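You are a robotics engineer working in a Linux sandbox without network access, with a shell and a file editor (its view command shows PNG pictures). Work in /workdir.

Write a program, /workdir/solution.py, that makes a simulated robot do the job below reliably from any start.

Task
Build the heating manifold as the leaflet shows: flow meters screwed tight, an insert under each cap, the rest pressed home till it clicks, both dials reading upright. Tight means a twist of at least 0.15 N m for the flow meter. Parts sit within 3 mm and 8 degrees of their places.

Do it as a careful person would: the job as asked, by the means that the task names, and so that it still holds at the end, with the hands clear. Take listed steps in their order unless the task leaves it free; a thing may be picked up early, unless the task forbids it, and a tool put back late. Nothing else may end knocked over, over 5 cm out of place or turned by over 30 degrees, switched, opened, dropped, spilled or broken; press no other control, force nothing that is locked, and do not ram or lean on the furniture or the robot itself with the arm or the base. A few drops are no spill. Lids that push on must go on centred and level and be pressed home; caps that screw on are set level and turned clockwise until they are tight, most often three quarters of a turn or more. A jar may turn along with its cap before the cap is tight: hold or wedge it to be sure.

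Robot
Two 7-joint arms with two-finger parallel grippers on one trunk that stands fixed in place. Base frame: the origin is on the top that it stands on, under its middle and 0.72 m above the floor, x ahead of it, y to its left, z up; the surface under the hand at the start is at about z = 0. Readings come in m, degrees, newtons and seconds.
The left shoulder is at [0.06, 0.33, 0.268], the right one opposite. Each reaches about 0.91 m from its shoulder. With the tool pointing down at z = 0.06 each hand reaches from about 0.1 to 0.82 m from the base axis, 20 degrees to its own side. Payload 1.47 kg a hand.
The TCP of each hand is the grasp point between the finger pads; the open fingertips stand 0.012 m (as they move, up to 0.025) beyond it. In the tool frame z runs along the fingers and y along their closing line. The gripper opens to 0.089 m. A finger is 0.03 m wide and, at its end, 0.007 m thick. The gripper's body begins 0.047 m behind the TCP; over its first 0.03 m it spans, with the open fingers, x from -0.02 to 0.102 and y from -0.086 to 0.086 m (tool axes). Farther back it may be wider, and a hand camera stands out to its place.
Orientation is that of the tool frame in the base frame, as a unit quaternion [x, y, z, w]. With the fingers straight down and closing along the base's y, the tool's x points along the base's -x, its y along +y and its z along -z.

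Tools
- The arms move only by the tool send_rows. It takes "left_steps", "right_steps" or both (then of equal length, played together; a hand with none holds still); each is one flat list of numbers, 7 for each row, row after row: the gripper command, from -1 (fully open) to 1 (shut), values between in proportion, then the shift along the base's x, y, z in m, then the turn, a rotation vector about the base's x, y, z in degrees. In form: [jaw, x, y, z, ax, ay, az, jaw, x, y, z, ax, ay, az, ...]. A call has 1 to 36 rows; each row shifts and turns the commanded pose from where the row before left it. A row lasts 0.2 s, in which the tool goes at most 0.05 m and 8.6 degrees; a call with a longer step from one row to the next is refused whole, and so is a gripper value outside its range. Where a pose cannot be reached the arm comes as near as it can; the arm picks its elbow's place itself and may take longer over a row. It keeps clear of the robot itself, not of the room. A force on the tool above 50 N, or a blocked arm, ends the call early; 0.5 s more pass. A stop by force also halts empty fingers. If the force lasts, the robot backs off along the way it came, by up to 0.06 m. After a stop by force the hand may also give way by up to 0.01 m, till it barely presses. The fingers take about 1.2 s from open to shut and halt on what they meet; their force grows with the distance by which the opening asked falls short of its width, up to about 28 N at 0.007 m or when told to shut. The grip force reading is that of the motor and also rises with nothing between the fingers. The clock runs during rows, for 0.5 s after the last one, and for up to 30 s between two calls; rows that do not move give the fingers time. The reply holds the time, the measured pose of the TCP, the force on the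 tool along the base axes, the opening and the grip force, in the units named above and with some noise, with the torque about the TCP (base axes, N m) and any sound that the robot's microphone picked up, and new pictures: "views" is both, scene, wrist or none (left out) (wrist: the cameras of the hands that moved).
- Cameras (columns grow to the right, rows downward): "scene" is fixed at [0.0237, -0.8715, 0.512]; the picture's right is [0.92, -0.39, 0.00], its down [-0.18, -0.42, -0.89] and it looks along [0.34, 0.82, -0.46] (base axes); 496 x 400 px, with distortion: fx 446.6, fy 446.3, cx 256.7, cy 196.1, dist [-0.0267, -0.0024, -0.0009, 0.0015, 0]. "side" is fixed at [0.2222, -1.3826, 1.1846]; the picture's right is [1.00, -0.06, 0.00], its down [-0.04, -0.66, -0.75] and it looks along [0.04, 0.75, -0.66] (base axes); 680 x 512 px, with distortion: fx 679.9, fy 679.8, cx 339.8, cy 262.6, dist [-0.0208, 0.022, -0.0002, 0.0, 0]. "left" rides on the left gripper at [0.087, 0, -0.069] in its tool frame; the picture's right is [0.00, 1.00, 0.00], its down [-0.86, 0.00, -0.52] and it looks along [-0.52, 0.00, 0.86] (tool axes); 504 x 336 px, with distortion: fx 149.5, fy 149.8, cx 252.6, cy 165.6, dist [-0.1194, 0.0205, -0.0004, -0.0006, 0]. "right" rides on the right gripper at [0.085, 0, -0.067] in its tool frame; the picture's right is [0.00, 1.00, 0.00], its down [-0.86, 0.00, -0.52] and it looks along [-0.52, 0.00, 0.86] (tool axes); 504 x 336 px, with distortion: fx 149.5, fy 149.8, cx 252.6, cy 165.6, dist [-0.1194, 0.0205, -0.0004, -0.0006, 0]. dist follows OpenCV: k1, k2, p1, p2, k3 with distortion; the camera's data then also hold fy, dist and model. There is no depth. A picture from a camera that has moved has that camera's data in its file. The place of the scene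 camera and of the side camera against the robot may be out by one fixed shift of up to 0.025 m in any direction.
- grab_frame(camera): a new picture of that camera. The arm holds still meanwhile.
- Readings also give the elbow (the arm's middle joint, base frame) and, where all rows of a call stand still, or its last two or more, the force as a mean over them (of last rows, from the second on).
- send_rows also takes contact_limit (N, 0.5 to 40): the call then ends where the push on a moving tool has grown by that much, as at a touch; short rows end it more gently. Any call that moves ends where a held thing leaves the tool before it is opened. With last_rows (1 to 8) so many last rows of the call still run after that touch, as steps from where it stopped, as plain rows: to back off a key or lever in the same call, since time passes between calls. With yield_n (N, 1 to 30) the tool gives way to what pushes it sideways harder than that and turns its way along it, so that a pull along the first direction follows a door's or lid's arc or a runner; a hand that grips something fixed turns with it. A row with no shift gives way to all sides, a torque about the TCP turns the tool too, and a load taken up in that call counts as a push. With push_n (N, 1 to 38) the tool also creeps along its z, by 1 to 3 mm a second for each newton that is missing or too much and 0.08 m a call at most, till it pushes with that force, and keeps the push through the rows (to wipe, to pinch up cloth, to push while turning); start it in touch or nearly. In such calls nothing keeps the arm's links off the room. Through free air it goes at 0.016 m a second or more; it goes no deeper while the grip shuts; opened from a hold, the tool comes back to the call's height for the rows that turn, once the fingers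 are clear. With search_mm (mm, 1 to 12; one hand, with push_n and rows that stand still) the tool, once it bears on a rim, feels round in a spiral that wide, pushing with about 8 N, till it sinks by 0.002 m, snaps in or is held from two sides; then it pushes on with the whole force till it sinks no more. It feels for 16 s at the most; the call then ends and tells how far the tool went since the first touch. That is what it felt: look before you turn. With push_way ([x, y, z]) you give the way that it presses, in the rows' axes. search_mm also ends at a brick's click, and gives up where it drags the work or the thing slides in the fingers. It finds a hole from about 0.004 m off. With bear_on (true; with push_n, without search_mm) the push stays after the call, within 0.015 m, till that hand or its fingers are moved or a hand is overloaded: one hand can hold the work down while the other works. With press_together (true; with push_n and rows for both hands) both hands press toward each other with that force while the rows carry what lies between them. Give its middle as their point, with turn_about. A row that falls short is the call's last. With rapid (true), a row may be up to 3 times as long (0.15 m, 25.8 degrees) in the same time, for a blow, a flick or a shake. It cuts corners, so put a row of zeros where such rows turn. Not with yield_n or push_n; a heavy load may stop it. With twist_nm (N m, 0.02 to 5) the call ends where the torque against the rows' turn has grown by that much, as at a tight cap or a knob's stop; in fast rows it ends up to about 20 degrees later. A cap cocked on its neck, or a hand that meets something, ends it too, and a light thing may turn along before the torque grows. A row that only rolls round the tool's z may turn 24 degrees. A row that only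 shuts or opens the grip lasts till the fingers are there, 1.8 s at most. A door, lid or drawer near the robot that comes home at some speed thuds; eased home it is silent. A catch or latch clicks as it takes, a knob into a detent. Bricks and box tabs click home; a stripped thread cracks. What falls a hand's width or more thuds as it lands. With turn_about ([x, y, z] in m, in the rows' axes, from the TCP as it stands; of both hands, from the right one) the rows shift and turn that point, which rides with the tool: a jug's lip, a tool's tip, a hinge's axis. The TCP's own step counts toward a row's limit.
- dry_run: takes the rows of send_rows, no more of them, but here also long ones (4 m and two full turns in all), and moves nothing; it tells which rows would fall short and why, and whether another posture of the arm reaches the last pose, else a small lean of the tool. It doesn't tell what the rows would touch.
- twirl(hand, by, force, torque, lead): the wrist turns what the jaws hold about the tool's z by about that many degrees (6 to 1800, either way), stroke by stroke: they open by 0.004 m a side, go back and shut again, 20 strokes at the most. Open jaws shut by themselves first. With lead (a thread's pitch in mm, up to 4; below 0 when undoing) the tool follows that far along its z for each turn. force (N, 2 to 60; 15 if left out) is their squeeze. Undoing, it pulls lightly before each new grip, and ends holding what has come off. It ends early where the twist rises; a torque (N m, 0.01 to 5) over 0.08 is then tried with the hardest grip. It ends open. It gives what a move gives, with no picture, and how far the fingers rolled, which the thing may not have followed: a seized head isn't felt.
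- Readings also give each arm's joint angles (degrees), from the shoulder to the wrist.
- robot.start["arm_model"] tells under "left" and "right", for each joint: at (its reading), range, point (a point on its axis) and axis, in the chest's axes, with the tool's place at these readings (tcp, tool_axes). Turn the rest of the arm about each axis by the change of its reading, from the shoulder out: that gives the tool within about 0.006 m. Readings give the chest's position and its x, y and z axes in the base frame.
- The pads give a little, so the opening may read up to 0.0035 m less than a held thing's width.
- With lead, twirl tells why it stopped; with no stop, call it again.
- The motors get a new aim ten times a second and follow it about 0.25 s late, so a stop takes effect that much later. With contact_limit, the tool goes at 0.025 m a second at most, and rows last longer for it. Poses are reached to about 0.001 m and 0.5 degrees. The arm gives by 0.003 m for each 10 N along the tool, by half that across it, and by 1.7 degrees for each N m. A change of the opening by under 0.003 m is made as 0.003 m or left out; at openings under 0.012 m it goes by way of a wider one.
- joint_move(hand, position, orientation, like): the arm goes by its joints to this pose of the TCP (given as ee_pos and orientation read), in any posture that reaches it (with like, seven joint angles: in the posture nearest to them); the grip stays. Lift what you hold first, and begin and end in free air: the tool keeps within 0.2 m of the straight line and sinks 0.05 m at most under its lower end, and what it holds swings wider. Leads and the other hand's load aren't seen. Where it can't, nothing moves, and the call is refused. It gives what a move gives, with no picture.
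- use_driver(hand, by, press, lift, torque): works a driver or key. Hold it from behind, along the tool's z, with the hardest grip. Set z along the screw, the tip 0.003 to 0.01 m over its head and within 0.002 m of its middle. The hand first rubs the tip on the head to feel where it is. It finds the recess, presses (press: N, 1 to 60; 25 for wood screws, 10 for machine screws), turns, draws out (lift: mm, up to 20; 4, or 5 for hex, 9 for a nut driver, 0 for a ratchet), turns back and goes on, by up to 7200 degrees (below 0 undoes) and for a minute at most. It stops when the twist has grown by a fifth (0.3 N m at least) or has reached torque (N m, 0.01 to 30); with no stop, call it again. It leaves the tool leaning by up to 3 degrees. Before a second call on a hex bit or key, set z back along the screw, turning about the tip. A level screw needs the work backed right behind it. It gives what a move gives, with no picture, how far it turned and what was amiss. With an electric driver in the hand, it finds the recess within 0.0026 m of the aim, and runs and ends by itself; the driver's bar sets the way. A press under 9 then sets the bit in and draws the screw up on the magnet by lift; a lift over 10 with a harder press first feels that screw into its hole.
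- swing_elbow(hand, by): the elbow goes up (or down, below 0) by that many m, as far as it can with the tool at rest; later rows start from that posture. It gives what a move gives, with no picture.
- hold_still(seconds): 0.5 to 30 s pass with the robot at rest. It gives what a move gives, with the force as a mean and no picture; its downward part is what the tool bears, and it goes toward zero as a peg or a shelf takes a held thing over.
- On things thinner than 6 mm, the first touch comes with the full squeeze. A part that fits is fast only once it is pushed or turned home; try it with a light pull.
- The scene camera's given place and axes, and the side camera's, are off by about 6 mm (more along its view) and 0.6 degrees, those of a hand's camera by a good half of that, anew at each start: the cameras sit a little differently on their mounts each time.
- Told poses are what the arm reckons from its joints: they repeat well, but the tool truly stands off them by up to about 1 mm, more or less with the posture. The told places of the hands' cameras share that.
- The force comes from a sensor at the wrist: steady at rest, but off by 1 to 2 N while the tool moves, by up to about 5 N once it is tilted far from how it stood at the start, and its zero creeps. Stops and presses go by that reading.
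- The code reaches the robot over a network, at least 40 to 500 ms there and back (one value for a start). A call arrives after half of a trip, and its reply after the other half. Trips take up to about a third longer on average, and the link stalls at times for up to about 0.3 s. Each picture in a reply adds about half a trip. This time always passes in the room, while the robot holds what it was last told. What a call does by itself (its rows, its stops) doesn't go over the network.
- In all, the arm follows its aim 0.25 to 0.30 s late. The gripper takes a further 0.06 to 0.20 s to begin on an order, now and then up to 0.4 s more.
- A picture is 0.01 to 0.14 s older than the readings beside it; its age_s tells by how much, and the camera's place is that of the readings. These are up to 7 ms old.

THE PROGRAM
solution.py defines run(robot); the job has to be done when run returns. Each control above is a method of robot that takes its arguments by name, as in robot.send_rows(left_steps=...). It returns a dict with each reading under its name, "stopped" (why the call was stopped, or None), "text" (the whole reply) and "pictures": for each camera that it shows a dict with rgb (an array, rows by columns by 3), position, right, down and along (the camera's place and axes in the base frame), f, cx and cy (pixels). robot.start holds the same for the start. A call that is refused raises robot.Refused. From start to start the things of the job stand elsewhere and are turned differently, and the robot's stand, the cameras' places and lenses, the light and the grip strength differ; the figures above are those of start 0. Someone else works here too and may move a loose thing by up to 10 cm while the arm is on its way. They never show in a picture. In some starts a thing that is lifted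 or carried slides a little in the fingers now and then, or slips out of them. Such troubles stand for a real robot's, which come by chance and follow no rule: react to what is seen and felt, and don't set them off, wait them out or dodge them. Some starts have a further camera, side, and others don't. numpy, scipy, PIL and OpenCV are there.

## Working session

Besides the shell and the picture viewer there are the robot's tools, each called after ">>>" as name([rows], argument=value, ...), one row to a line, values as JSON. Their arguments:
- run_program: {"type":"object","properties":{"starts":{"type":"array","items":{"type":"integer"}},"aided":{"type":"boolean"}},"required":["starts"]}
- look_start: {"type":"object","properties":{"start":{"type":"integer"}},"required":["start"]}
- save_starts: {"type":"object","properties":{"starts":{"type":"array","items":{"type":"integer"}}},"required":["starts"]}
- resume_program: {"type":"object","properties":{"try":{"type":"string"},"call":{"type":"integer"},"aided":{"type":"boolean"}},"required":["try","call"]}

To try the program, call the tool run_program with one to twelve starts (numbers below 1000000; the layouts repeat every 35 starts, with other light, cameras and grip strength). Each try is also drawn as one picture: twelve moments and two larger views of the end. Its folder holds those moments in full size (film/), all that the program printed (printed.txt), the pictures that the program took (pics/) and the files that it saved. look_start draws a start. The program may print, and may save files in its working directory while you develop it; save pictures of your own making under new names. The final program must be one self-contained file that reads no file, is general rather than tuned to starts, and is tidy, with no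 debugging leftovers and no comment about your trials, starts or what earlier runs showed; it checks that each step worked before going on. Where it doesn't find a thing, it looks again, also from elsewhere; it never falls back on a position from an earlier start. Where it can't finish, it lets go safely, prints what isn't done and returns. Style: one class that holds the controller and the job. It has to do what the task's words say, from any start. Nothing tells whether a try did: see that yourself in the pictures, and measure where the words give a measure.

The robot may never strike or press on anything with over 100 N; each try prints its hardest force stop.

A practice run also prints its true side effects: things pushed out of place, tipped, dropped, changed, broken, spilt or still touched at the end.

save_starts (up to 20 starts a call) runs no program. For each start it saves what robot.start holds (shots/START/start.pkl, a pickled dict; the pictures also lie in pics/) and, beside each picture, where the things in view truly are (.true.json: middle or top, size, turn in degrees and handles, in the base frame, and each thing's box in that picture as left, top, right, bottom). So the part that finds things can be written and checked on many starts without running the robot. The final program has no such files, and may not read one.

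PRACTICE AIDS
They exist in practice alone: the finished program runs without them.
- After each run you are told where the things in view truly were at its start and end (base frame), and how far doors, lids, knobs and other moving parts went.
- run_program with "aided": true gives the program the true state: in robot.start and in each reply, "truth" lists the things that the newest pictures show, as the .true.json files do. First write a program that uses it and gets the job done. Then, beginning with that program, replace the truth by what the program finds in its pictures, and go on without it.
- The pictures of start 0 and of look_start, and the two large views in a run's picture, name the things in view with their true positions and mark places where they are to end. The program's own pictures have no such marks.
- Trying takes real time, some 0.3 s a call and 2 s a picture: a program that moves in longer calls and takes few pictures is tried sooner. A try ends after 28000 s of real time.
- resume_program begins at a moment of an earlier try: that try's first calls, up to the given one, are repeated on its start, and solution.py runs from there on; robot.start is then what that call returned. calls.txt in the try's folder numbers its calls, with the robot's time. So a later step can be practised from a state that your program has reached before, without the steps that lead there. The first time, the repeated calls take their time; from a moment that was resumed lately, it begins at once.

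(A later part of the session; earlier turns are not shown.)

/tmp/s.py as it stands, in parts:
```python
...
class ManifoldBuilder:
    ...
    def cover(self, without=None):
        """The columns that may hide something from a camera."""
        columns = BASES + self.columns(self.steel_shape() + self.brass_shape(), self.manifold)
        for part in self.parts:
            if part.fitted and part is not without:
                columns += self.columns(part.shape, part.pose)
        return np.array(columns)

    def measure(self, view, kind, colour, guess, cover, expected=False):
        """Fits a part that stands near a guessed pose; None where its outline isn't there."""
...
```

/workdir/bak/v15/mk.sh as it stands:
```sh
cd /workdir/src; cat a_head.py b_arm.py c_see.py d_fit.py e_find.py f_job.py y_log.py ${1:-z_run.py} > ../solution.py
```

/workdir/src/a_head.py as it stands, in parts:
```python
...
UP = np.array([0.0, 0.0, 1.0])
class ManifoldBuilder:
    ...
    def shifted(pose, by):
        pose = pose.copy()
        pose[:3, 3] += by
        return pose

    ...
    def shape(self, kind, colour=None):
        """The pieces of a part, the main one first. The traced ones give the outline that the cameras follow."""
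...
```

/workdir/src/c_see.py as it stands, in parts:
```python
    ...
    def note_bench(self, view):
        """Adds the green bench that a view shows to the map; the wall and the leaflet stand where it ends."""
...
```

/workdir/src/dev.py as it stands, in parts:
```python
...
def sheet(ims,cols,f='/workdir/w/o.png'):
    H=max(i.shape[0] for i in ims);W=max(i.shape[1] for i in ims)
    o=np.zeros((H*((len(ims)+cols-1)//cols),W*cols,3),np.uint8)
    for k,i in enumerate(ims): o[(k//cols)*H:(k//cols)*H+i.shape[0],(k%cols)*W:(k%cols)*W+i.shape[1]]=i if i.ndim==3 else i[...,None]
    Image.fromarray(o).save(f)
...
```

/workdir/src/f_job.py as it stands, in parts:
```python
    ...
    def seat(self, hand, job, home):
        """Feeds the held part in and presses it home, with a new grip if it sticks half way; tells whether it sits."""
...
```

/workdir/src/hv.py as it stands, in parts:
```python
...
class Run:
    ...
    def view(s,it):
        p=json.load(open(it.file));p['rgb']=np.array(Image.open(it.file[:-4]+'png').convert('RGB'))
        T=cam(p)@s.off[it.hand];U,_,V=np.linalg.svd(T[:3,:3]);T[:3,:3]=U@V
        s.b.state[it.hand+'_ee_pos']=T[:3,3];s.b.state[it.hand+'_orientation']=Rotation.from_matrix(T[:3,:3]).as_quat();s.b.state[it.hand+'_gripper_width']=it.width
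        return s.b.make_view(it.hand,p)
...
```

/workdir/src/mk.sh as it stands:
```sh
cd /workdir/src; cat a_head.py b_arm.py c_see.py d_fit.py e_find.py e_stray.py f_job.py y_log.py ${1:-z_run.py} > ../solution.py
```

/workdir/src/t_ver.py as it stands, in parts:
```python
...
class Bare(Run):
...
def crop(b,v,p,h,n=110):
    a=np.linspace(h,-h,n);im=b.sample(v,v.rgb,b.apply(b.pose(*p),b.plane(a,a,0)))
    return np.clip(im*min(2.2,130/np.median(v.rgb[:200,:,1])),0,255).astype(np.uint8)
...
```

```bash
cd /workdir/src; cat a_head.py; cat e_find.py
```

```text
"""Builds the heating manifold: finds the parts with the hand cameras and fits them in the leaflet's order.

Lengths are in m and angles in degrees. A pose is a 4 x 4 matrix in the base frame.
"""
import heapq
import re  #D
from functools import partial
from itertools import product
from types import SimpleNamespace as Record

import cv2
import numpy as np
from scipy.spatial.transform import Rotation

# The arms, as they stand with all joints at zero, measured from the shoulder. The left one mirrors the right one.
MIRROR = {'right': 1, 'left': -1}
SHOULDER = np.array([0.06, -0.33, 0.268])
PIVOTS = np.array([(0, 0, 0), (0, 0, 0), (0, 0, 0.293), (0.0525, 0, 0.293), (-0.025, 0, 0.6355), (-0.025, 0, 0.6355),
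                   (-0.101, 0, 0.7)])
TOOL_POINT = np.array([-0.101, 0, 0.8807])
LOWEST = np.array([-168, -110, -168, 28, -166, -88, -166])
HIGHEST = np.array([168, 110, 168, 175, 166, 170, 166])
PARKED = np.array([0, -20, 0, 60, 0, 140, 0.0])
LINKS = [  # joints before the link, its two ends, its radius
    (2, (0, 0.06, 0), (0, 0, 0.17), 0.052), (3, (0, 0, 0.17), (0.0525, -0.015, 0.293), 0.05),
    (4, (0.0525, -0.06, 0.293), (-0.025, 0, 0.45), 0.05), (5, (-0.025, 0, 0.45), (-0.025, -0.065, 0.6355), 0.043),
    (6, (-0.025, 0, 0.6355), (-0.101, -0.015, 0.6355), 0.044), (6, (-0.101, 0, 0.62), (-0.101, 0, 0.74), 0.042)]
BASES = [(0.06, y, 0, 0, 0, radius, top) for y in (-0.33, 0.33) for radius, top in ((0.066, 0.03), (0.056, 0.32))]
TRUNK = [(0, 0, 0, 0, 0, 0.07, 0.1), (-0.03, 0, 0, 0.03, 0, 0.035, 1.0)]
BODY = [(x, y, z, radius) for xs, half, count, z, radius in (  # balls that cover the gripper's body and its camera
    ((-0.011, 0.011), 0.037, 5, -0.055, 0.013), ((0,), 0.027, 4, -0.074, 0.027), ((0,), 0.022, 3, -0.098, 0.032),
    ((0,), 0.017, 2, -0.125, 0.038), ((0,), 0, 1, -0.155, 0.048), ((-0.042,), 0.018, 3, -0.093, 0.02),
    ((0.055,), 0, 1, -0.107, 0.014), ((0.087,), 0.004, 2, -0.082, 0.021))
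    for x in xs for y in np.linspace(-half, half, count)]
FULL_OPENING, FINGER_HALF, FINGER_BALLS = 0.0888, 0.015, 126
CAMERA = (0.086, 0, -0.068)  # the place of a hand's camera in its tool's frame
GIVE = np.array([0.00015, 0.00015, 0.0003])  # m for each N, along the tool's axes

# The manifold, from its middle on the bench: bars at x = +-BAR, everything else along y.
BAR = 0.065
PORTS = (-0.0825, -0.0275, 0.0275, 0.0825)
VENT_SOCKET, DIAL_SOCKET, SPINDLE = -0.145, 0.145, 0.2075
LEAFLET_LEAN, LEAFLET_HALF, LEAFLET_HEIGHT = 30, 0.21, 0.27

# The parts, with heights from their own foot. rest: the foot as laid out; seat: the foot when fitted; mouth: the foot
# where it first meets its place; catch: how far above its seat it stops under a light push; tilts: how it can lie.
KINDS = {'flow meter': Record(rest=0.012, seat=0.065, mouth=0.077, catch=0.0047, tilts=(0, 90)),
         'valve insert': Record(rest=0.006, seat=0.0655, mouth=0.083, catch=0.0, tilts=(0, 78, 126)),
         'cap': Record(rest=0.0, seat=0.075, mouth=0.1, catch=0.001, tilts=(0, 90, 180)),
         'air vent': Record(rest=0.014, seat=0.0655, mouth=0.077, catch=0.001, tilts=(0, 90)),
         'thermometer': Record(rest=0.006, seat=0.065, mouth=0.085, catch=0.001, tilts=(0, 54, 90, 180)),
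         'handle': Record(rest=0.0, seat=0.071, mouth=0.082, catch=0.001, tilts=(0, 90, 180))}

# How each is gripped. width: between the jaws; tip and top: the band that the fingers take; lean: how far the tool may
# lean; yaws: how it may be turned; offsets: where the part's axis may lie along the fingers' width.
ALL_ROUND, OFFSETS = range(0, 360, 15), (0, -0.005, 0.005, -0.009, 0.009)
GRIPS = {'flow meter': Record(width=0.027, tip=0.0185, top=0.0345, lean=0, yaws=ALL_ROUND, offsets=OFFSETS),
         'valve insert': Record(width=0.022, tip=0.0205, top=0.029, lean=15, yaws=ALL_ROUND, offsets=OFFSETS),
         'cap': Record(width=0.035, tip=0.008, top=0.029, lean=45, yaws=ALL_ROUND, offsets=OFFSETS),
         'air vent': Record(width=0.029, tip=0.024, top=0.047, lean=30, yaws=ALL_ROUND, offsets=OFFSETS),
         'thermometer': Record(width=0.04, tip=0.022, top=0.034, lean=15, yaws=ALL_ROUND, offsets=OFFSETS),
         'handle': Record(width=0.016, tip=0.003, top=0.0155, lean=30, yaws=(-90, 90), offsets=OFFSETS)}
# Shallow grips that only serve to lay a hemmed-in handle aside: across the ends of its blade, and on half of the blade.
BLADE_GRIPS = [
    Record(width=0.054, tip=0.011, top=0.019, lean=30, yaws=(0, 180), offsets=OFFSETS),
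    Record(width=0.007, tip=0.011, top=0.019, lean=0, yaws=(-90, 90), offsets=(-0.027, 0.027, -0.034, 0.034))]
KEYED, MOST_TURN = ('thermometer', 'handle'), 8  # these have to point the right way, to within this angle
CLICKING = ('cap', 'air vent', 'thermometer', 'handle')
BLOCK_TOP = 0.024  # the height of the wooden blocks in which parts with a stem stand ready
HEMMED_IN = 150  # the cost of a grasp from which on it is worth laying the part aside first
SEARCH_SPOTS = [  # a round of looks over the bench, from the manifold's middle
    (-0.04, 0.38), (-0.14, 0.27), (0.09, 0.3), (-0.1, 0.46), (0.07, 0.46), (-0.15, 0.1), (0, 0.1),
    (-0.15, -0.1), (0, -0.1), (0.12, 0), (-0.1, -0.35), (0.07, -0.35), (0, 0.58), (0, -0.52)]
DIAL_MARKS = np.array([  # the hub, the figures and the needle: angle from the dial's top, radius, darkness
    (0, 0, 1.0), (0, 0.009, 1.0), (-67.5, 0.009, 1.0), (-135, 0.009, 1.0), (135, 0.009, 0.7), (180, 0.011, 1.2),
    (67.5, 0.003, 0.5), (67.5, 0.006, 0.6), (67.5, 0.009, 1.2), (67.5, 0.012, 0.5)])
TIGHT = 0.3  # N m: twice the twist that the task asks for
THREAD_PITCH, THREAD_TURN = 1.5, 1080  # mm a turn, and the turn from the thread's start to its end

# How much of red, green and blue tells a colour from what lies around it.
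TINT = {'brass': (1.0, 0.0, -1.0), 'gilt': (-0.3, 1.3, -1.0), 'gold': (-0.3, 1.3, -1.0), 'red': (1.0, -1.4, 0.0),
        'blue': (-0.8, -0.2, 1.0), 'black': (-0.33, -0.33, -0.33), 'white': (0.0, 0.0, 1.0), 'grey': (0.0, 0.0, 0.5)}
HUES = {'red': 1, 'blue': 2, 'gilt': 3, 'gold': 3, 'brass': 3, 'grey': 4, 'white': 4, 'black': 5, 'glass': 6}
FREE_ROWS = 262  # below these rows, a hand camera sees its own gripper
CELL, BENCH_CELL = 0.002, 0.005  # the grids of the maps of the parts and of the bench
UP = np.array([0.0, 0.0, 1.0])


class ManifoldBuilder:
    """The controller of both arms and the job that they do."""

    def __init__(self, robot):
        self.robot = robot
        self.state = dict(robot.start)
        self.jaw = {hand: 1 - 2 * min(self.state[hand + '_gripper_width'] / FULL_OPENING, 1) for hand in MIRROR}
        self.mount = {hand: np.zeros(6) for hand in MIRROR}
        self.trail = {hand: [] for hand in MIRROR}
        self.dice = np.random.default_rng(0)
        self.active = None
        self.held = None
        self.fallen = None
        self.manifold = None
        self.parts = []
        self.jobs = self.list_jobs()
        self.bench_x, self.bench_y = np.arange(0, 0.8, BENCH_CELL), np.arange(-1.0, 1.2, BENCH_CELL)
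        self.bench = np.zeros((len(self.bench_x), len(self.bench_y)), bool)
        self.leaflet = None
        self.left_edge = 1.2
        self.cells_x, self.cells_y = np.arange(0.02, 0.62, CELL), np.arange(-1.0, 1.1, CELL)
        self.wood = np.zeros((len(self.cells_x), len(self.cells_y)), np.uint8)
        self.blocks = []
        self.clicked = False
        self.first_views = {hand: self.make_view(hand, robot.start['pictures'][hand]) for hand in MIRROR}

    def list_jobs(self):
        """The jobs in the leaflet's order, with their seats as seen from the manifold."""
        places = [('flow meter', 'red', BAR, y) for y in PORTS]
        places += [(kind, colour, -BAR, y) for kind, colour in (('valve insert', None), ('cap', 'blue')) for y in PORTS]
        places += [('air vent', None, x, VENT_SOCKET) for x in (BAR, -BAR)]
        places += [(kind, colour, x, y) for kind, y in (('thermometer', DIAL_SOCKET), ('handle', SPINDLE))
                   for colour, x in (('red', BAR), ('blue', -BAR))]
        jobs = []
        for kind, colour, x, y in places:
            data = KINDS[kind]
            port = f', port {PORTS.index(y) + 1}' if y in PORTS else ''
            name = f"{kind} on the {'far' if x > 0 else 'near'} bar{port}"
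            jobs.append(Record(name=name, kind=kind, colour=colour, seat=self.pose(x, y, data.seat), catch=data.catch,
                               travel=data.mouth - data.seat, after=jobs[-len(PORTS)] if kind == 'cap' else None,
                               tilt=0, turns=(0,) if kind in KEYED else None, fitting=True, placed=False, done=False,
                               failures=[]))
        return jobs

    # ---------------------------------------------------------------- geometry

    @staticmethod
    def turn(axis, angle):
        """Rotation matrices about one of the three axes."""
        angle = np.radians(np.asarray(angle, float))
        i, j = (axis + 1) % 3, (axis + 2) % 3
        matrix = np.zeros(angle.shape + (3, 3))
        matrix[..., axis, axis] = 1
        matrix[..., i, i] = matrix[..., j, j] = np.cos(angle)
        matrix[..., j, i] = np.sin(angle)
        matrix[..., i, j] = -np.sin(angle)
        return matrix

    def pose(self, x=0.0, y=0.0, z=0.0, yaw=0.0, pitch=0.0):
        matrix = np.eye(4)
        matrix[:3, :3] = self.turn(2, yaw) @ self.turn(1, pitch)
        matrix[:3, 3] = x, y, z
        return matrix

    @staticmethod
    def shifted(pose, by):
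        pose = pose.copy()
        pose[:3, 3] += by
        return pose

    @staticmethod
    def apply(pose, points):
        return np.asarray(points, float) @ pose[:3, :3].T + pose[:3, 3]

    @staticmethod
    def yaw(pose):
        return np.degrees(np.arctan2(-pose[0, 1], pose[1, 1]))

    @staticmethod
    def pitch(pose):
        return np.degrees(np.arctan2(-pose[2, 0], pose[2, 2]))

    @staticmethod
    def difference(first, last):
        """The shift and the rotation vector that lead from one pose to another."""
        return last[:3, 3] - first[:3, 3], Rotation.from_matrix(last[:3, :3] @ first[:3, :3].T).as_rotvec(degrees=True)

    def alike(self, first, last, distance, angle):
        shift, twist = self.difference(first, last)
        return np.linalg.norm(shift) < distance and np.linalg.norm(twist) < angle

    @staticmethod
    def disc(colour, radius, low, high, x=0.0, y=0.0, traced=True):
        """A convex piece of a thing: an upright cylinder."""
        a = np.linspace(0, 2 * np.pi, 32, endpoint=False)
        ring = np.c_[x + radius * np.cos(a), y + radius * np.sin(a)]
        points = np.r_[np.c_[ring, np.full(32, low)], np.c_[ring, np.full(32, high)]]
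        return Record(colour=colour, traced=traced, points=points, column=(x, y, 0, 0, radius, high))

    @staticmethod
    def box(colour, xs, ys, zs, traced=True):
        """A convex piece of a thing: a box between these limits."""
        points = np.array([(x, y, z) for x in xs for y in ys for z in zs], float)
        return Record(colour=colour, traced=traced, points=points,
                      column=(np.mean(xs), np.mean(ys), np.ptp(xs) / 2, np.ptp(ys) / 2, 0, max(zs)))

    def shape(self, kind, colour=None):
        """The pieces of a part, the main one first. The traced ones give the outline that the cameras follow."""
        disc, box, rest = self.disc, self.box, partial(self.disc, traced=False)
        if kind == 'flow meter':
            return [disc('red', 0.0135, 0.0185, 0.0345), rest('glass', 0.0065, 0.0345, 0.064),
                    rest('gilt', 0.0115, 0.012, 0.0185), rest('gilt', 0.0065, 0, 0.012)]
        if kind == 'valve insert':
            return [disc('gilt', 0.0105, 0.018, 0.0288), disc('gold', 0.0105, 0.0288, 0.029),
                    rest('grey', 0.002, 0.029, 0.035), rest('gilt', 0.007, 0, 0.018)]
        if kind == 'cap':
            return [disc('blue', 0.0175, 0, 0.029), rest('black', 0.013, 0, 0.0001)]
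        if kind == 'air vent':
            return [rest('grey', 0.014, 0.014, 0.047), disc('grey', 0.014, 0.047, 0.0475),
                    disc('black', 0.0047, 0.048, 0.056), rest('grey', 0.0055, 0, 0.014)]
        if kind == 'thermometer':
            return [disc(colour, 0.02, 0.02, 0.034), disc('white', 0.017, 0.034, 0.0342), rest('grey', 0.005, 0, 0.02)]
        return [box(colour, (-0.0035, 0.0035), (-0.027, 0.027), (0.008, 0.019)),
                box(colour, (-0.0075, 0.0075), (-0.009, 0.009), (0, 0.0155)),
                box('black', (-0.0017, 0.0017), (-0.003, 0.003), (0, 0.0001), False)]

    def brass_shape(self):
        """The brass ports and spindles of the manifold."""
        pieces = []
        for y in PORTS:
            pieces += [self.disc('brass', 0.0135, 0.063, 0.0764, BAR, y),
                       self.disc('brass', 0.017, 0.063, 0.075, -BAR, y),
                       self.disc('brass', 0.0135, 0.075, 0.0824, -BAR, y)]
        return pieces + [self.box('brass', (x - 0.0025, x + 0.0025), (SPINDLE - 0.004, SPINDLE + 0.004), (0.072, 0.082))
                         for x in (-BAR, BAR)]

    def steel_shape(self, lengths=1):
        """The bars of the manifold, each in so many lengths, their sockets and the straps that they stand on."""
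        pieces = [self.box('grey', (-0.11, 0.11), (y - 0.012, y + 0.012), (0, 0.008)) for y in (-0.11, 0.11)]
        cuts = np.linspace(-0.17, 0.18, lengths + 1)
        for x in (-BAR, BAR):
            pieces += [self.box('grey', (x - 0.017, x + 0.017), ends, (0.029, 0.063)) for ends in zip(cuts, cuts[1:])]
            pieces += [self.box('grey', (x - 0.014, x + 0.014), (-0.178, -0.17), (0.032, 0.06)),
                       self.box('grey', (x - 0.021, x + 0.021), (0.175, 0.24), (0.026, 0.066)),
                       self.disc('grey', 0.011, 0.063, 0.077, x, VENT_SOCKET),
                       self.disc('grey', 0.0105, 0.063, 0.085, x, DIAL_SOCKET)]
        return pieces

    # ---------------------------------------------------------------- finding the parts

    @staticmethod
    def colour_maps(view):
        """For each colour, how surely each free pixel has it."""
        red, green, blue = cv2.split(view.rgb)
        level = view.rgb.max(2) + 5
        hue = {colour: view.rgb @ np.float32(TINT[colour]) / level for colour in ('red', 'blue', 'gilt')}
        maps = {'red': np.minimum(hue['red'] / 0.15 + 0.2, (blue / (green + 5) - 0.65) / 0.1),
                'blue': (hue['blue'] - 0.12) / 0.2,
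                'gilt': np.minimum((hue['gilt'] - 0.17) / 0.12, (red - 0.95 * green) / level / 0.05),
                'white': 1.4 - 10 * np.ptp(view.rgb, axis=2) / level,
                'wood': np.minimum((red - 1.08 * green) / level / 0.05, (green - 1.06 * blue) / level / 0.05)}
        return {colour: np.clip(value, 0, 1) * view.free for colour, value in maps.items()}

    @staticmethod
    def ring_mean(image, inner, outer):
        """The mean of a map of the bench over a ring around each of its cells."""
        span = int(outer / CELL) + 1
        radius = np.hypot(*np.mgrid[-span:span + 1, -span:span + 1]) * CELL
        kernel = ((radius >= inner) & (radius <= outer)).astype(np.float32)
        return cv2.filter2D(image, -1, kernel / kernel.sum())

    def note_blocks(self, view, wood, window):
        """Brings the map of the wooden blocks up to date: wood shows both at their top's height and at their foot's."""
        wood = wood * (cv2.dilate(self.paint(view, self.known_pieces()), np.ones((7, 7), np.uint8)) == 0)
        planes = [self.plane(self.cells_x, self.cells_y[window], z) for z in (0, BLOCK_TOP)]
        bench, cells = self.bench_mask(view), self.wood[:, window]
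        cells[np.min([self.sample(view, wood, plane) for plane in planes], axis=0) > 0.5] = 1
        cells[np.max([self.sample(view, bench, plane) for plane in planes], axis=0) > 0.5] = 0
        solid = cv2.morphologyEx(self.wood, cv2.MORPH_OPEN, np.ones((3, 3), np.uint8))
        solid = cv2.morphologyEx(solid, cv2.MORPH_CLOSE, np.ones((7, 7), np.uint8))
        self.blocks = []
        for contour in cv2.findContours(solid, cv2.RETR_EXTERNAL, cv2.CHAIN_APPROX_SIMPLE)[0]:
            (i, j), (a, b), yaw = cv2.minAreaRect(np.ascontiguousarray(contour[:, 0, ::-1]))
            if min(a, b) * CELL > 0.04 and cv2.contourArea(contour) * CELL ** 2 > 0.002:
                self.blocks.append((self.cells_x[0] + i * CELL, self.cells_y[0] + j * CELL, yaw,
                                    (a + 2) * CELL / 2, (b + 2) * CELL / 2, 0, BLOCK_TOP))

    def on_block(self, point, within):
        return bool(self.blocks) and self.column_gaps(np.array(self.blocks), point[None] * (1, 1, 0)).min() < within

    def guesses(self, view, maps, xs, ys):
        """Places where a part may stand, from the colours at the height of its top."""
        def level(colour, z):
            return self.sample(view, maps[colour], self.plane(xs, ys, z))

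        mean = self.ring_mean
        gilt, vent, face = level('gilt', 0.033), level('white', 0.058), level('white', 0.04)
        scores = {('cap', 'blue'): mean(level('blue', 0.016), 0, 0.019),
                  ('flow meter', 'red'): mean(level('red', 0.041), 0, 0.015),
                  ('valve insert', None): 1.5 * (mean(gilt, 0, 0.011) - mean(gilt, 0.016, 0.022)),
                  ('air vent', None): mean(vent, 0, 0.016) - 0.5 * mean(vent, 0.022, 0.028)}
        for colour in ('red', 'blue'):
            scores['handle', colour] = 2 * mean(level(colour, 0.012), 0, 0.016)
            rim = mean(level(colour, 0.038), 0.016, 0.023)
            scores['thermometer', colour] = np.minimum(mean(face, 0, 0.017), 8 * rim)
        for (kind, colour), score in scores.items():
            score = cv2.GaussianBlur(score, (0, 0), 1.5)
            peaks = np.argwhere((score > 0.25) & (score == cv2.dilate(score, np.ones((13, 13), np.uint8))))
            for i, j in peaks[np.argsort(-score[tuple(peaks.T)])][:12]:
                yaw = 0
                if kind == 'handle':
                    around = np.arange(-0.03, 0.0301, CELL)
                    patch = self.sample(view, maps[colour], self.plane(xs[i] + around, ys[j] + around, 0.014))
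                    moments = cv2.moments(patch * (np.hypot(around, around[:, None]) < 0.03))
                    yaw = -np.degrees(np.arctan2(2 * moments['mu11'], moments['mu20'] - moments['mu02'])) / 2
                yield kind, colour, self.pose(xs[i], ys[j], KINDS[kind].rest, yaw)

    def cover(self, without=None):
        """The columns that may hide something from a camera."""
        columns = BASES + self.columns(self.steel_shape() + self.brass_shape(), self.manifold)
        for part in self.parts:
            if part.fitted and part is not without:
                columns += self.columns(part.shape, part.pose)
        return np.array(columns)

    def measure(self, view, kind, colour, guess, cover, expected=False):
        """Fits a part that stands near a guessed pose; None where its outline isn't there."""
        shape = self.shape(kind, colour)
        spread = (0.004, 0.004, 8.0 if kind == 'handle' else 0.0)
        numbers, share, count = self.fit([view], shape, lambda n: guess @ self.pose(n[0], n[1], 0, n[2]), spread, cover)
        pose = guess @ self.pose(numbers[0], numbers[1], 0, numbers[2])
        if share < (0.56 if count > 45 else 0.66) - 0.13 * expected or count < 16 or np.hypot(*numbers[:2]) > 0.012:
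            return None
        distance = np.linalg.norm(pose[:3, 3] - view.position)
        if kind == 'thermometer' and distance < 0.24:
            pose = pose @ self.pose(yaw=self.dial_turn(view, pose))
        return Record(kind=kind, colour=colour, shape=shape, pose=pose, tilt=0, fitted=False, astray=False, share=share,
                      count=count, view=view, distance=distance, failures=[])

    def dial_turn(self, view, pose):
        """How far a dial's face is turned from the given pose, by the marks on it; zero where they don't show."""
        cell, half = 0.0005, 40
        around = np.arange(-half, half + 1) * cell
        grey = self.sample(view, view.rgb.mean(2), self.apply(pose, self.plane(around, around, 0.034)))
        face = (np.hypot(around, around[:, None]) < 0.0145).astype(np.float32)
        paper = cv2.GaussianBlur(grey * face, (0, 0), 5) / (cv2.GaussianBlur(face, (0, 0), 5) + 1e-6)
        ink = cv2.GaussianBlur(face * (1 - grey / (paper + 1)), (0, 0), 1.5)
        angle, radius, darkness = DIAL_MARKS.T
        turns = np.arange(-180.0, 180.0)
        marks = (self.turn(2, turns[:, None] + angle)[..., :2, 0] * radius[:, None] / cell + half).astype(np.float32)
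        score = np.max([cv2.remap(ink, marks[..., 1] + j, marks[..., 0] + i, cv2.INTER_LINEAR) @ darkness
                        for i, j in product(range(-4, 5), repeat=2)], axis=0)
        best = turns[score.argmax()]
        rival = score[np.abs((turns - best + 180) % 360 - 180) > 25].max()
        self.log('marks', best, score.max(), rival / score.max())  #D
        return best if score.max() > 0.3 and rival < 0.92 * score.max() else 0.0

    def find_parts(self, view):
        """The loose parts that a view shows."""
        window = np.abs(self.cells_y - view.tool[1, 3]) < 0.28
        window = slice(window.argmax(), window.argmax() + window.sum())
        maps, cover = self.colour_maps(view), self.cover()
        self.note_blocks(view, maps['wood'], window)
        found = [self.measure(view, part.kind, part.colour, part.pose, cover, True) for part in self.loose()
                 if np.linalg.norm(part.pose[:3, 3] - view.position) < 0.35]
        known = [part.pose[:2, 3] for part in found if part and part.share > 0.8]
        for kind, colour, guess in self.guesses(view, maps, self.cells_x, self.cells_y[window]):
            foot = guess[None, :3, 3] * (1, 1, 0)
            if self.on_block(foot[0], 0.002) != (KINDS[kind].rest > 0) \
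                    or any(np.linalg.norm(foot[0, :2] - place) < 0.02 for place in known):
                continue
            if self.leaflet_gaps(foot)[0] > -0.015 and self.column_gaps(cover, foot + 0.04 * UP).min() > 0.002:
                found.append(self.measure(view, kind, colour, guess, cover))
        parts = []
        for part in sorted(filter(None, found), key=lambda part: -part.share * np.sqrt(part.count)):
            if all(np.linalg.norm(part.pose[:2, 3] - other.pose[:2, 3]) > 0.022 for other in parts):
                parts.append(part)
        return parts

    def loose(self, job=None):
        """The parts that lie ready, or only those for one job."""
        return [part for part in self.parts if not (part.fitted or part.astray or part is self.held)
                and (job is None or (part.kind, part.colour) == (job.kind, job.colour))]

    def shown(self, view, part, cover):
        """The share of a part that nothing hides from a view."""
        return self.in_sight(view, self.part_balls(part, part.pose)[:, :3], cover).mean()

    def notice(self, view):
        """Brings the list of loose parts up to date with a view."""
        self.note_bench(view)
        found, cover = self.find_parts(view), self.cover()
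        for stray in (part for part in self.parts if part.astray):
            found = [new for new in found if np.linalg.norm(new.pose[:2, 3] - stray.pose[:2, 3]) > 0.04]
        for part in self.loose():
            match = next((new for new in found if np.linalg.norm(new.pose[:2, 3] - part.pose[:2, 3]) < 0.015), None)
            if match:
                found = [new for new in found if new is not match]
                moved = np.linalg.norm(match.pose[:2, 3] - part.pose[:2, 3]) > 0.006
                if moved or match.distance < max(part.distance, 0.24):
                    vars(part).update(vars(match), failures=part.failures)
            elif np.linalg.norm(part.pose[:3, 3] - view.position) < 0.3 and self.shown(view, part, cover) > 0.9:
                self.log('gone', part.kind, part.colour, part.pose[:3, 3])  #D
                self.forget(part)
        for part in found:  #D
            self.log('new', part.kind, part.colour, part.pose[:3, 3], round(part.share, 2), part.count)  #D
        self.parts += found

    def forget(self, part):
        self.parts = [other for other in self.parts if other is not part]
```

```bash
cd /workdir/src; cat t_127.py t_127f.py t_scene.py y_log.py; grep -n "def room" -A22 b_arm.py; grep -n "def leaflet_gaps" -A12 b_arm.py; head -12 ../runs/040_start28/log.txt | cut -c1-200; grep -n -i "manifold\|mount" ../runs/040_start28/log.txt | head
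```

```text
from t_ver import *
r=Bare('/workdir/runs/034_start127');b=r.b;b.log=lambda *w:None;b.active='left'
V=[r.view(it) for it in r.items[:37]]
for v in V[:8]: b.note_bench(v)
for v in V[:9]: b.notice(v)
for job in b.jobs: job.seat=b.manifold@job.seat
for j in b.jobs[:4]:
    for p in b.loose(j): b.forget(p)
    b.parts.append(Record(kind=j.kind,colour=j.colour,shape=b.shape(j.kind,j.colour),pose=j.seat,fitted=True,astray=False,tilt=0,failures=[]))
if __name__=='__main__':
    b.log=lambda *w:print(*w)
    sh=b.shape('valve insert')
    for v in V[26:37]: b.note_evidence(v,sh)
    for k in range(26,37): print(k,[(s.round(3),round(b.best,2)) for s in b.stray_spots([V[k]],V[k].tool[:3,3],0.25,[0.02],0.06)])
    for ks in ((26,27,28),(26,30),(26,30,32)):
        vs=[V[k] for k in ks]
        for m in b.stray_spots(vs,np.array([0.28,-0.05,0]),0.06,np.arange(0.01,0.11,0.008)):
            print(ks,m,b.best);part=b.fit_stray(vs,'valve insert',None,m);break
    part.failures=[];b.parts.append(part);t0=time.time();plan=b.plan_next_rescue(part);print(plan and (plan.hand,plan.pose,plan.cost,plan.job.tilt),time.time()-t0)
from t_127 import *
np.set_printoptions(precision=6,suppress=True)
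f=lambda a:np.round(a,6).tolist()
open('z_res.py','w').write(f'''
def run(robot):
    b=ManifoldBuilder(robot);b.manifold=np.array({f(b.manifold)});b.mount={{'left':np.array({f(b.mount['left'])}),'right':np.array({f(b.mount['right'])})}}
    b.leaflet=np.array({f(b.leaflet)});b.left_edge={b.left_edge};b.blocks={[tuple(f(x)) for x in b.blocks]}
    for job in b.jobs: job.seat=b.manifold@job.seat
    for j in b.jobs[:DONE]:
        j.done=j.placed=True;b.parts.append(Record(kind=j.kind,colour=j.colour,shape=b.shape(j.kind,j.colour),pose=j.seat,fitted=True,astray=False,tilt=0,failures=[]))
    b.active=min(MIRROR,key=lambda h:-np.abs(b.joints(h)-PARKED).max());b.fallen=np.array([0.3,0.0,0])
    note=b.note_bench;b.note_bench=lambda v:None
    job=b.jobs[DONE];b.notice(b.view_of(np.array([0.28,0.33,0]),0.2));b.notice(b.view_of(np.array([0.28,-0.33,0]),0.2));n=len(b.loose(job));b.recover(job)
    print('loose',n,len(b.loose(job)));print(b.carry_out(job) if len(b.loose(job))>n else 'no');b.park(b.active)
DONE=4
''')
from hv import *
man=pickle.load(open('/workdir/w/man.pkl','rb'))
BLUE=pickle.load(open('/workdir/src/blue.pkl','rb'))
def scene(n,run=None):
    r=Fake(n);b=ManifoldBuilder(r);b.log=lambda *a:None;b.debug=lambda *a:None
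    for h in MIRROR:b.note_bench(b.make_view(h,r.start['pictures'][h]))
    if run:
        R=Run(run);b.mount=R.b.mount
        for it in R.items[:12]: b.note_bench(R.view(it))
    yc=min((-.1925,-.0925,-.0425,.0075,.1075,.2075,.3075),key=lambda y:abs(y-man[n][1]));b.manifold=b.pose(0.3232,yc)
    def add(k,c,P): b.parts.append(Record(kind=k,colour=c,shape=b.shape(k,c),pose=P,fitted=False,astray=False,tilt=0,failures=[]))
    for t in TRUTH[n]:
        k=t['name'].replace('blue valve ','').replace('red ','');P=b.pose(*t['centre'][:2],KINDS[k].rest,t['yaw']+90)
        add(k,{'cap':'blue','valve insert':None,'air vent':None}.get(k,'red'),P)
        if k=='thermometer': add(k,'blue',P@b.pose(0,-0.072));c=b.apply(P,(0.031,-0.036,0));b.blocks.append((*c[:2],t['yaw']+90,0.055,0.06,0,0.024))
    add('handle','blue',b.pose(*BLUE[n][:2],0,BLUE[n][2]))
    c=np.mean([t['centre'][:2] for t in TRUTH[n] if t['name'] in('flow meter','valve insert')],0);b.blocks.append((*c,TRUTH[n][0]['yaw']+90,0.055,0.108,0,0.024))
    return r,b
def plan_view(b,centre,half=0.16,sc=1100):
    xs=np.arange(half,-half,-1/sc);P=b.plane(centre[0]+xs,centre[1]+xs,0).reshape(-1,3)
    im=np.full((len(P),3),(60,130,90),np.uint8)
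    def paint(cols,c):
        if len(cols): im[b.column_gaps(np.array(cols),P).min(1)<1e-9]=c
    im[b.leaflet_gaps(P+0.05*UP)<1e-9]=(200,200,200);im[b.leaflet_gaps(P)<0]=(255,255,255)
    paint(b.blocks,(190,150,90));paint(b.columns(b.steel_shape(),b.manifold),(130,130,140));paint(b.columns(b.brass_shape(),b.manifold),(220,190,40));paint(BASES,(0,0,0))
    for p in b.parts: paint(b.columns(p.shape,p.pose),{'red':(230,30,30),'blue':(40,60,230),None:(240,220,140)}[p.colour])
    return im.reshape(len(xs),len(xs),3).copy()
if __name__=='__main__':
    ims=[]
    for n in map(int,sys.argv[1:]):
        run=f'014_start{n}' if os.path.exists(f'/workdir/runs/014_start{n}') else None
        r,b=scene(n,run);h=[p for p in b.parts if p.kind=='handle' and p.colour=='red'][0]
        im=plan_view(b,h.pose[:2,3]);cv2.putText(im,f'{n}',(3,16),0,.6,(255,255,0),2);ims.append(im)
        print(n,h.pose[:2,3]-b.manifold[:2,3],b.leaflet[:2,3],b.yaw(b.leaflet))
    sheet(ims,3)
    def log(self, *words):  #D
        with np.printoptions(precision=4, suppress=True, linewidth=250), open('log.txt', 'a') as f:  #D
            print(self.state.get('clock'), *[w.round(1) if isinstance(w, np.ndarray) and np.abs(w).max() > 1 else round(w, 2) if isinstance(w, float) else w for w in words], file=f)  #D
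  #D
    def debug(self, control, arguments, reply):  #D
        hand = arguments.get('hand') or ('left' if 'left_steps' in arguments else 'right')  #D
        self.calls = getattr(self, 'calls', 0) + 1  #D
        extra = {k: v for k, v in reply.items() if not k.startswith(('left', 'right', 'chest')) and k not in ('text', 'pictures', 'clock', 'truth', 'arm_model') and v is not None}  #D
        off = np.abs(self.joints(hand) - arguments['like']).max().round() if 'like' in arguments else ''  #D
        extra = {k[-22:]: re.sub(r'stopped in row \d+ \(\w+ hand\): |; the commanded pose is now the measured one', '', v) if isinstance(v, str) else v for k, v in extra.items() if not k.startswith('stopped in')}  #D
        control += str(arguments.get('push_n', '')) + 's' * ('search_mm' in arguments)  #D
        self.log('   ', control, hand[0], self.tool(hand)[:3, 3], self.joints(hand).round().astype(int), off, 'F', reply.get(hand + '_wrist_force'), 'w', str(self.opening(hand)), extra or '')  #D
  #D
    def check(self, part, tag):  #D
        same = [t for t in getattr(self, 'truth', None) or [] if part.kind in t['name']]  #D
        if same:  #D
            mid = self.apply(part.pose, (0, 0, same[0]['size'][2] / 2))  #D
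            t = min(same, key=lambda t: np.linalg.norm(t['centre'] - mid))  #D
            self.log('truth', tag, t['name'], 'err', ((mid - t['centre']) * 1000).round(1), 'yaw', round(float(self.yaw(part.pose)) - 90, 1), t['yaw'], 'tilt', t['tilt'])  #D
  #D
102:    def room(self, hand, without=None):
103-        """What this hand has to keep clear of."""
104-        columns = TRUNK + self.blocks
105-        if self.manifold is not None:
106-            columns += self.columns(self.steel_shape() + self.brass_shape(), self.manifold)
107-        for part in self.parts:
108-            if part is not without and part is not self.held:
109-                columns += self.columns(part.shape, part.pose)
110-        other = self.other(hand)
111-        joints = self.joints(other) if self.active is None else PARKED
112-        tool = self.moved_balls(self.frames(other, joints)[-1][0], self.tool_balls(FULL_OPENING)[::7])
113-        return Record(columns=np.array(columns), balls=np.r_[self.arm_balls(other, joints)[0], tool])
114-
115-    @staticmethod
116-    def column_gaps(columns, points):
117-        """The gap from each point (rows) to each column."""
118-        x, y, z = points.T[:, :, None]
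119-        cx, cy, yaw, a, b, corner, top = columns.T
120-        cos, sin = np.cos(np.radians(yaw)), np.sin(np.radians(yaw))
121-        aside = np.hypot(np.maximum(np.abs((x - cx) * cos + (y - cy) * sin) - a, 0),
122-                         np.maximum(np.abs((y - cy) * cos - (x - cx) * sin) - b, 0)) - corner
123-        above = z - top
124-        return np.where((aside > 0) & (above > 0), np.hypot(aside, above), np.maximum(aside, above))
126:    def leaflet_gaps(self, points):
127-        """The gap from each point to the leaflet, which leans back from its lower edge."""
128-        if self.leaflet is None:
129-            return np.ones(len(points))
130-        x, y, z = self.apply(np.linalg.inv(self.leaflet), points).T
131-        lean = np.radians(LEAFLET_LEAN)
132-        sides = np.array([z * np.sin(lean) - x * np.cos(lean), np.abs(y) - LEAFLET_HALF, z - LEAFLET_HEIGHT])
133-        return np.linalg.norm(np.maximum(sides, 0), axis=0) + np.minimum(sides.max(0), 0) - 0.004 - 0.03 * z
134-
135-    def gaps(self, room, balls, bases=True):
136-        """The gap from each ball (rows) to each thing in the room."""
137-        balls = balls.reshape(-1, 4)
138-        x, y, z, radius = balls.T[:, :, None]
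3.0     joint_move l [0.246  0.33   0.6284] [  0 -20   0  59   0 140   0] 1.0 F [0.2, -0.2, -0.1] w 0.0888 
4.8     joint_move r [ 0.3451 -0.1123  0.1995] [  38  -20   -1  142    0   58 -142] 1.0 F [-0.1, -0.1, -0.2] w 0.0888 
4.8 view right
7.8     joint_move r [0.3254 0.0384 0.1351] [ 49   4   5 128  -1  48 -35] 5.0 F [-0.3, -0.2, -0.1] w 0.0888 
7.8 view right
10.7     joint_move r [0.3047 0.1577 0.1497] [ 61  19   2 106  -1  55  64] 2.0 F [-0.2, -0.3, 0.1] w 0.0888 
10.7 view right
15.1     joint_move r [0.3064 0.2391 0.1999] [  64   31    3   79   -2   70 -112] 3.0 F [0.0, -0.2, -0.1] w 0.0888 
15.1 view right
17.2     joint_move r [ 0.3432 -0.1453  0.558 ] [ 37  -9  -2  69  -1 120 -55] 5.0 F [-0.2, -0.3, -0.3] w 0.0888 
19.1     joint_move r [ 0.2452 -0.3301  0.6287] [  0 -20   0  59   0 141   0] 1.0 F [0.1, 0.4, 0.2] w 0.0888 
21.7     joint_move l [ 0.3075 -0.1017  0.1995] [ 57   7   3 113  -1  60  31] 3.0 F [0.3, 0.1, -0.2] w 0.0888 
```

```bash
cd /workdir/src; cat t_ver.py hv.py; grep -n "view " ../runs/040_start28/log.txt | awk -F'[: ]' '{print NR-1, $2}' | awk '$2>1055 && $2<1125' | tr '\n' ';'; ls ../runs/040_start28/pics | head -5;  ls ../runs/040_start28/pics | wc -l
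```

```text
"""t_ver.py RUNGLOB : per run, each near port just before its cap went on, and the blue dial and handle at the end"""
from hv import *
class Bare(Run):
    def __init__(s,d):
        s.dir=d;s.n=int(d.split('start')[1]);s.b=b=ManifoldBuilder(Fake(s.n%35))
        s.off={h:np.linalg.inv(cam(b.robot.start['pictures'][h]))@b.tool(h) for h in MIRROR}
        pics=sorted((f for f in glob.glob(d+'/pics/*.json') if not os.path.basename(f).startswith('000') and 'true' not in f),key=lambda f:int(os.path.basename(f).split('_')[0]))
        s.items=[Record(file=f,hand=f[:-5].split('_')[-1],width=0.05) for f in pics]
        first=[s.view(it) for it in s.items[:8]]
        b.manifold=b.spot_manifold(list(b.first_views.values()));b.calibrate(first)
def crop(b,v,p,h,n=110):
    a=np.linspace(h,-h,n);im=b.sample(v,v.rgb,b.apply(b.pose(*p),b.plane(a,a,0)))
    return np.clip(im*min(2.2,130/np.median(v.rgb[:200,:,1])),0,255).astype(np.uint8)
if __name__=='__main__':
  ims=[]
  for d in sorted(glob.glob('/workdir/runs/'+sys.argv[1]),key=lambda d:int(d.split('start')[1])):
    r=Bare(d);b=r.b;views=[r.view(it) for it in r.items];row=[]
    for y in PORTS:
        p=b.apply(b.manifold,(-BAR,y,0.0945));last=None
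        for v in views:
            ring=b.apply(b.pose(*p),b.plane((-.005,0,.005),(-.005,0,.005),0))
            if np.linalg.norm(v.position-p)<0.17 and b.in_sight(v,ring.reshape(-1,3),None).all():
                c=b.sample(v,v.rgb,ring).reshape(-1,3).mean(0)
                if c[0]>c[2]*1.15 and c[1]>c[2]*1.1: last=v
        row.append(crop(b,last,p,0.024) if last else np.zeros((110,110,3),np.uint8))
    v=views[-1];out=[]
    for kind,y,h,z in(('thermometer',DIAL_SOCKET,0.024,0.099),('handle',SPINDLE,0.034,0.088)):
        seat=b.manifold@b.pose(-BAR,y,KINDS[kind].seat);m=b.measure(v,kind,'blue',seat,None,True)
        out.append(m and (round(float(np.linalg.norm((m.pose-seat)[:2,3]))*1000,1),round(float(b.yaw(m.pose)),1)))
        row.append(crop(b,v,(*seat[:2,3],z),h))
    cv2.putText(row[0],str(r.n),(2,14),0,.5,(255,255,0),2);ims+=row
    print(r.n,'pictures',len(views),'blue dial, handle (mm, deg)',out)
  sheet(ims,12)
"""Rebuilds the views of a run from its pictures and log."""
from dev import *
import re,os
def nums(s): return np.array([float(x) for x in re.findall(r'-?\d+\.?\d*(?:e-?\d+)?',s)])
def cam(p):
    T=np.eye(4);T[:3,:3]=np.array([p['right'],p['down'],p['along']]).T;T[:3,3]=p['position'];return T
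class Run:
    def __init__(s,name):
        s.name=name;s.dir='/workdir/runs/'+name;s.n=int(name.split('start')[1])
        s.b=ManifoldBuilder(Fake(s.n%35))
        s.lines=[re.sub(r'np\.float64|array','',l) for l in open(s.dir+'/log.txt')]
        for l in s.lines:
            if ' calibrated ' in l:
                v=nums(l);v=v if len(v)==18 else np.r_[0,v];s.b.manifold=s.b.pose(v[3],v[4],0,v[5]);s.b.mount={'right':v[6:12],'left':v[12:18]}
        pics=sorted((f for f in glob.glob(s.dir+'/pics/*.json') if not os.path.basename(f).startswith('000') and 'true' not in f),key=lambda f:int(os.path.basename(f).split('_')[0]))
        s.off={h:np.linalg.inv(cam(s.b.robot.start['pictures'][h]))@s.b.tool(h) for h in MIRROR}
        s.items=[];w={};job=None;part=None
        for i,l in enumerate(s.lines):
            t=l.split()
            if len(t)>2 and t[2] in('l','r') and ' w ' in l: w[t[2]]=float(re.search(r' w (\S+)',l).group(1))
            if t[1]=='JOB': job=' '.join(t[2:-1]),t[-1]
            if t[1]=='plan': part=nums(l[l.index('['):l.index(']')])
            if t[1]=='view':
                nxt=[]
                for m in s.lines[i+1:]:
                    if m.split()[0]!=t[0] or m.split()[1]=='view':break
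                    nxt.append(m)
                prev=[m for m in s.lines[max(0,i-3):i] if '    ' in m[:14]]
                s.items.append(Record(k=len(s.items),file=pics[len(s.items)],hand=t[2],clock=float(t[0]),width=w[t[2][0]],job=job,part=part,next=nxt,prev=prev[-1] if prev else ''))
        pr=open(s.dir+'/printed.txt').read() if os.path.exists(s.dir+'/printed.txt') else ''
    def view(s,it):
        p=json.load(open(it.file));p['rgb']=np.array(Image.open(it.file[:-4]+'png').convert('RGB'))
        T=cam(p)@s.off[it.hand];U,_,V=np.linalg.svd(T[:3,:3]);T[:3,:3]=U@V
        s.b.state[it.hand+'_ee_pos']=T[:3,3];s.b.state[it.hand+'_orientation']=Rotation.from_matrix(T[:3,:3]).as_quat();s.b.state[it.hand+'_gripper_width']=it.width
        return s.b.make_view(it.hand,p)
    def tag(s,it):
        x=' '.join(it.next)
        for k in('truth hover','hold','fitted',' low '):
            if k in x:return k.split()[-1]
        return 'look' if 'joint_move' in it.prev else 'rows'
def true_near(r,kind,p):
    ts=[t for t in TRUTH[r.n%35] if kind.split()[-1] in t['name'] and (kind!='valve insert' or 'insert' in t['name'])]
    t=min(ts,key=lambda t:np.linalg.norm(np.array(t['centre'][:2])-p[:2]))
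    return r.b.pose(*t['centre'][:2],KINDS[kind].rest,t['yaw']+90)
102 1058.3;103 1063.2;104 1065.1;105 1066.7;106 1069.5;107 1073.0;108 1074.5;109 1077.3;110 1081.6;111 1084.4;112 1090.3;113 1099.6;114 1100.7;115 1106.2;116 1108.6;117 1115.2;118 1117.8;119 1120.5;000_left.json
000_left.png
000_right.json
000_right.png
000_scene.json
640
```

```bash
cd /workdir/src; sh mk.sh; cat > t_28.py <<'E'
from t_ver import *
r=Bare('/workdir/runs/040_start28');b=r.b;b.log=lambda *w:None;b.active='right'
R=Run('040_start28');
for a,c in zip(r.items,R.items): a.width=c.width;a.clock=c.clock
for it in r.items[:8]: b.note_bench(r.view(it))
for job in b.jobs: job.seat=b.manifold@job.seat
for j in b.jobs[:13]:
    b.parts.append(Record(kind=j.kind,colour=j.colour,shape=b.shape(j.kind,j.colour),pose=j.seat,fitted=True,astray=False,tilt=0,failures=[]))
if __name__=='__main__':
    job=b.jobs[13];ims=[]
    for k in range(103,110):
        v=r.view(r.items[k]);m=b.measure(v,'air vent',None,b.shifted(job.seat,0.001*UP),b.cover(),True)
        print(k,m and (round(m.share,2),m.count,((m.pose-job.seat)[:3,3]*1000).round(1)))
        ims.append(crop(b,v,(*job.seat[:2,3],0.11),0.06,220))
    sheet(ims,7)
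    # empty sockets, for false alarms
    b.parts=b.parts[:0];n=0;hits=[]
    for it in r.items[:97]:
        v=r.view(it)
        for j in b.jobs[12:14]:
            if np.linalg.norm(v.position-j.seat[:3,3])<0.25:
                n+=1;m=b.measure(v,'air vent',None,j.seat,b.cover(),True)
                if m: hits.append((it.clock,round(m.share,2),m.count))
    print(n,hits)
E
python t_28.py
```

```text
103 None
104 (np.float64(0.54), 54, array([-0.7, -1.7,  1. ]))
105 (np.float64(0.7), 96, array([ 0., -1.,  1.]))
106 (np.float64(0.92), 66, array([ 0.7, -0.4,  1. ]))
107 (np.float64(0.96), 54, array([-0.2, -0.4,  1. ]))
108 (np.float64(0.76), 96, array([-0.1, -0.8,  1. ]))
109 (np.float64(0.74), 69, array([-0.8, -1.5,  1. ]))
76 []
```

View /workdir/w/o.png

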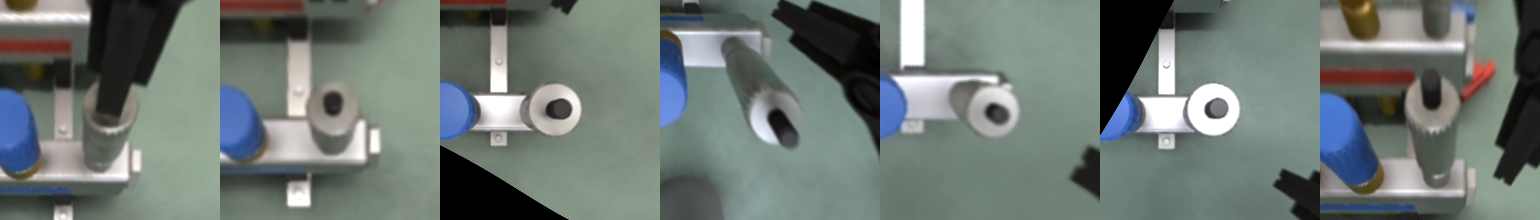

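```bash
cd /workdir/src; cat > t_fa.py <<'E'
from t_ver import *
from collections import Counter
tot,hit,strict=Counter(),Counter(),Counter()
for name in sys.argv[1:]:
    r=Bare('/workdir/runs/'+name);b=r.b;b.log=lambda *w:None;R=Run(name)
    for job in b.jobs: job.seat=b.manifold@job.seat
    starts=[float(l.split()[0]) for l in R.lines if ' JOB ' in l]
    if len(starts)!=18: print(name,len(starts))
    for a,c in zip(r.items,R.items):
        a.width=c.width;v=r.view(a)
        now=sum(t<=c.clock for t in starts)-1
        b.parts=[Record(kind=j.kind,colour=j.colour,shape=b.shape(j.kind,j.colour),pose=j.seat,fitted=True,astray=False) for j in b.jobs[:max(now,0)]]
        for k,j in enumerate(b.jobs):
            if k>now and (k>11 or k<8 or now>7) and np.linalg.norm(v.position-j.seat[:3,3])<0.25:
                tot[j.kind]+=1;P=b.shifted(j.seat,j.catch*UP)
                if b.measure(v,j.kind,j.colour,P,b.cover(),True):
                    hit[j.kind]+=1;strict[j.kind]+=bool(b.measure(v,j.kind,j.colour,P,b.cover()))
print(tot,hit,strict)
E
ls ../runs | grep -E "^03[0-5]" | tr '\n' ' '; time python t_fa.py 035_start127 040_start3
```

```text
030_start97 031_start57 032_start100 032_start101 032_start102 032_start103 032_start104 032_start106 032_start107 032_start108 032_start109 032_start110 032_start98 032_start99 033_start111 033_start112 033_start113 033_start114 033_start115 033_start116 033_start117 033_start118 033_start119 033_start120 033_start121 033_start122 034_start123 034_start124 034_start125 034_start126 034_start127 034_start128 034_start129 034_start130 034_start131 034_start132 035_start127 Counter({'air vent': 138, 'handle': 135, 'valve insert': 95, 'thermometer': 95, 'flow meter': 56, 'cap': 20}) Counter({'flow meter': 2, 'thermometer': 1, 'handle':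 1}) Counter({'flow meter': 1, 'thermometer': 0, 'handle': 0})
real	0m17.079s
user	0m14.576s
sys	0m0.320s
```

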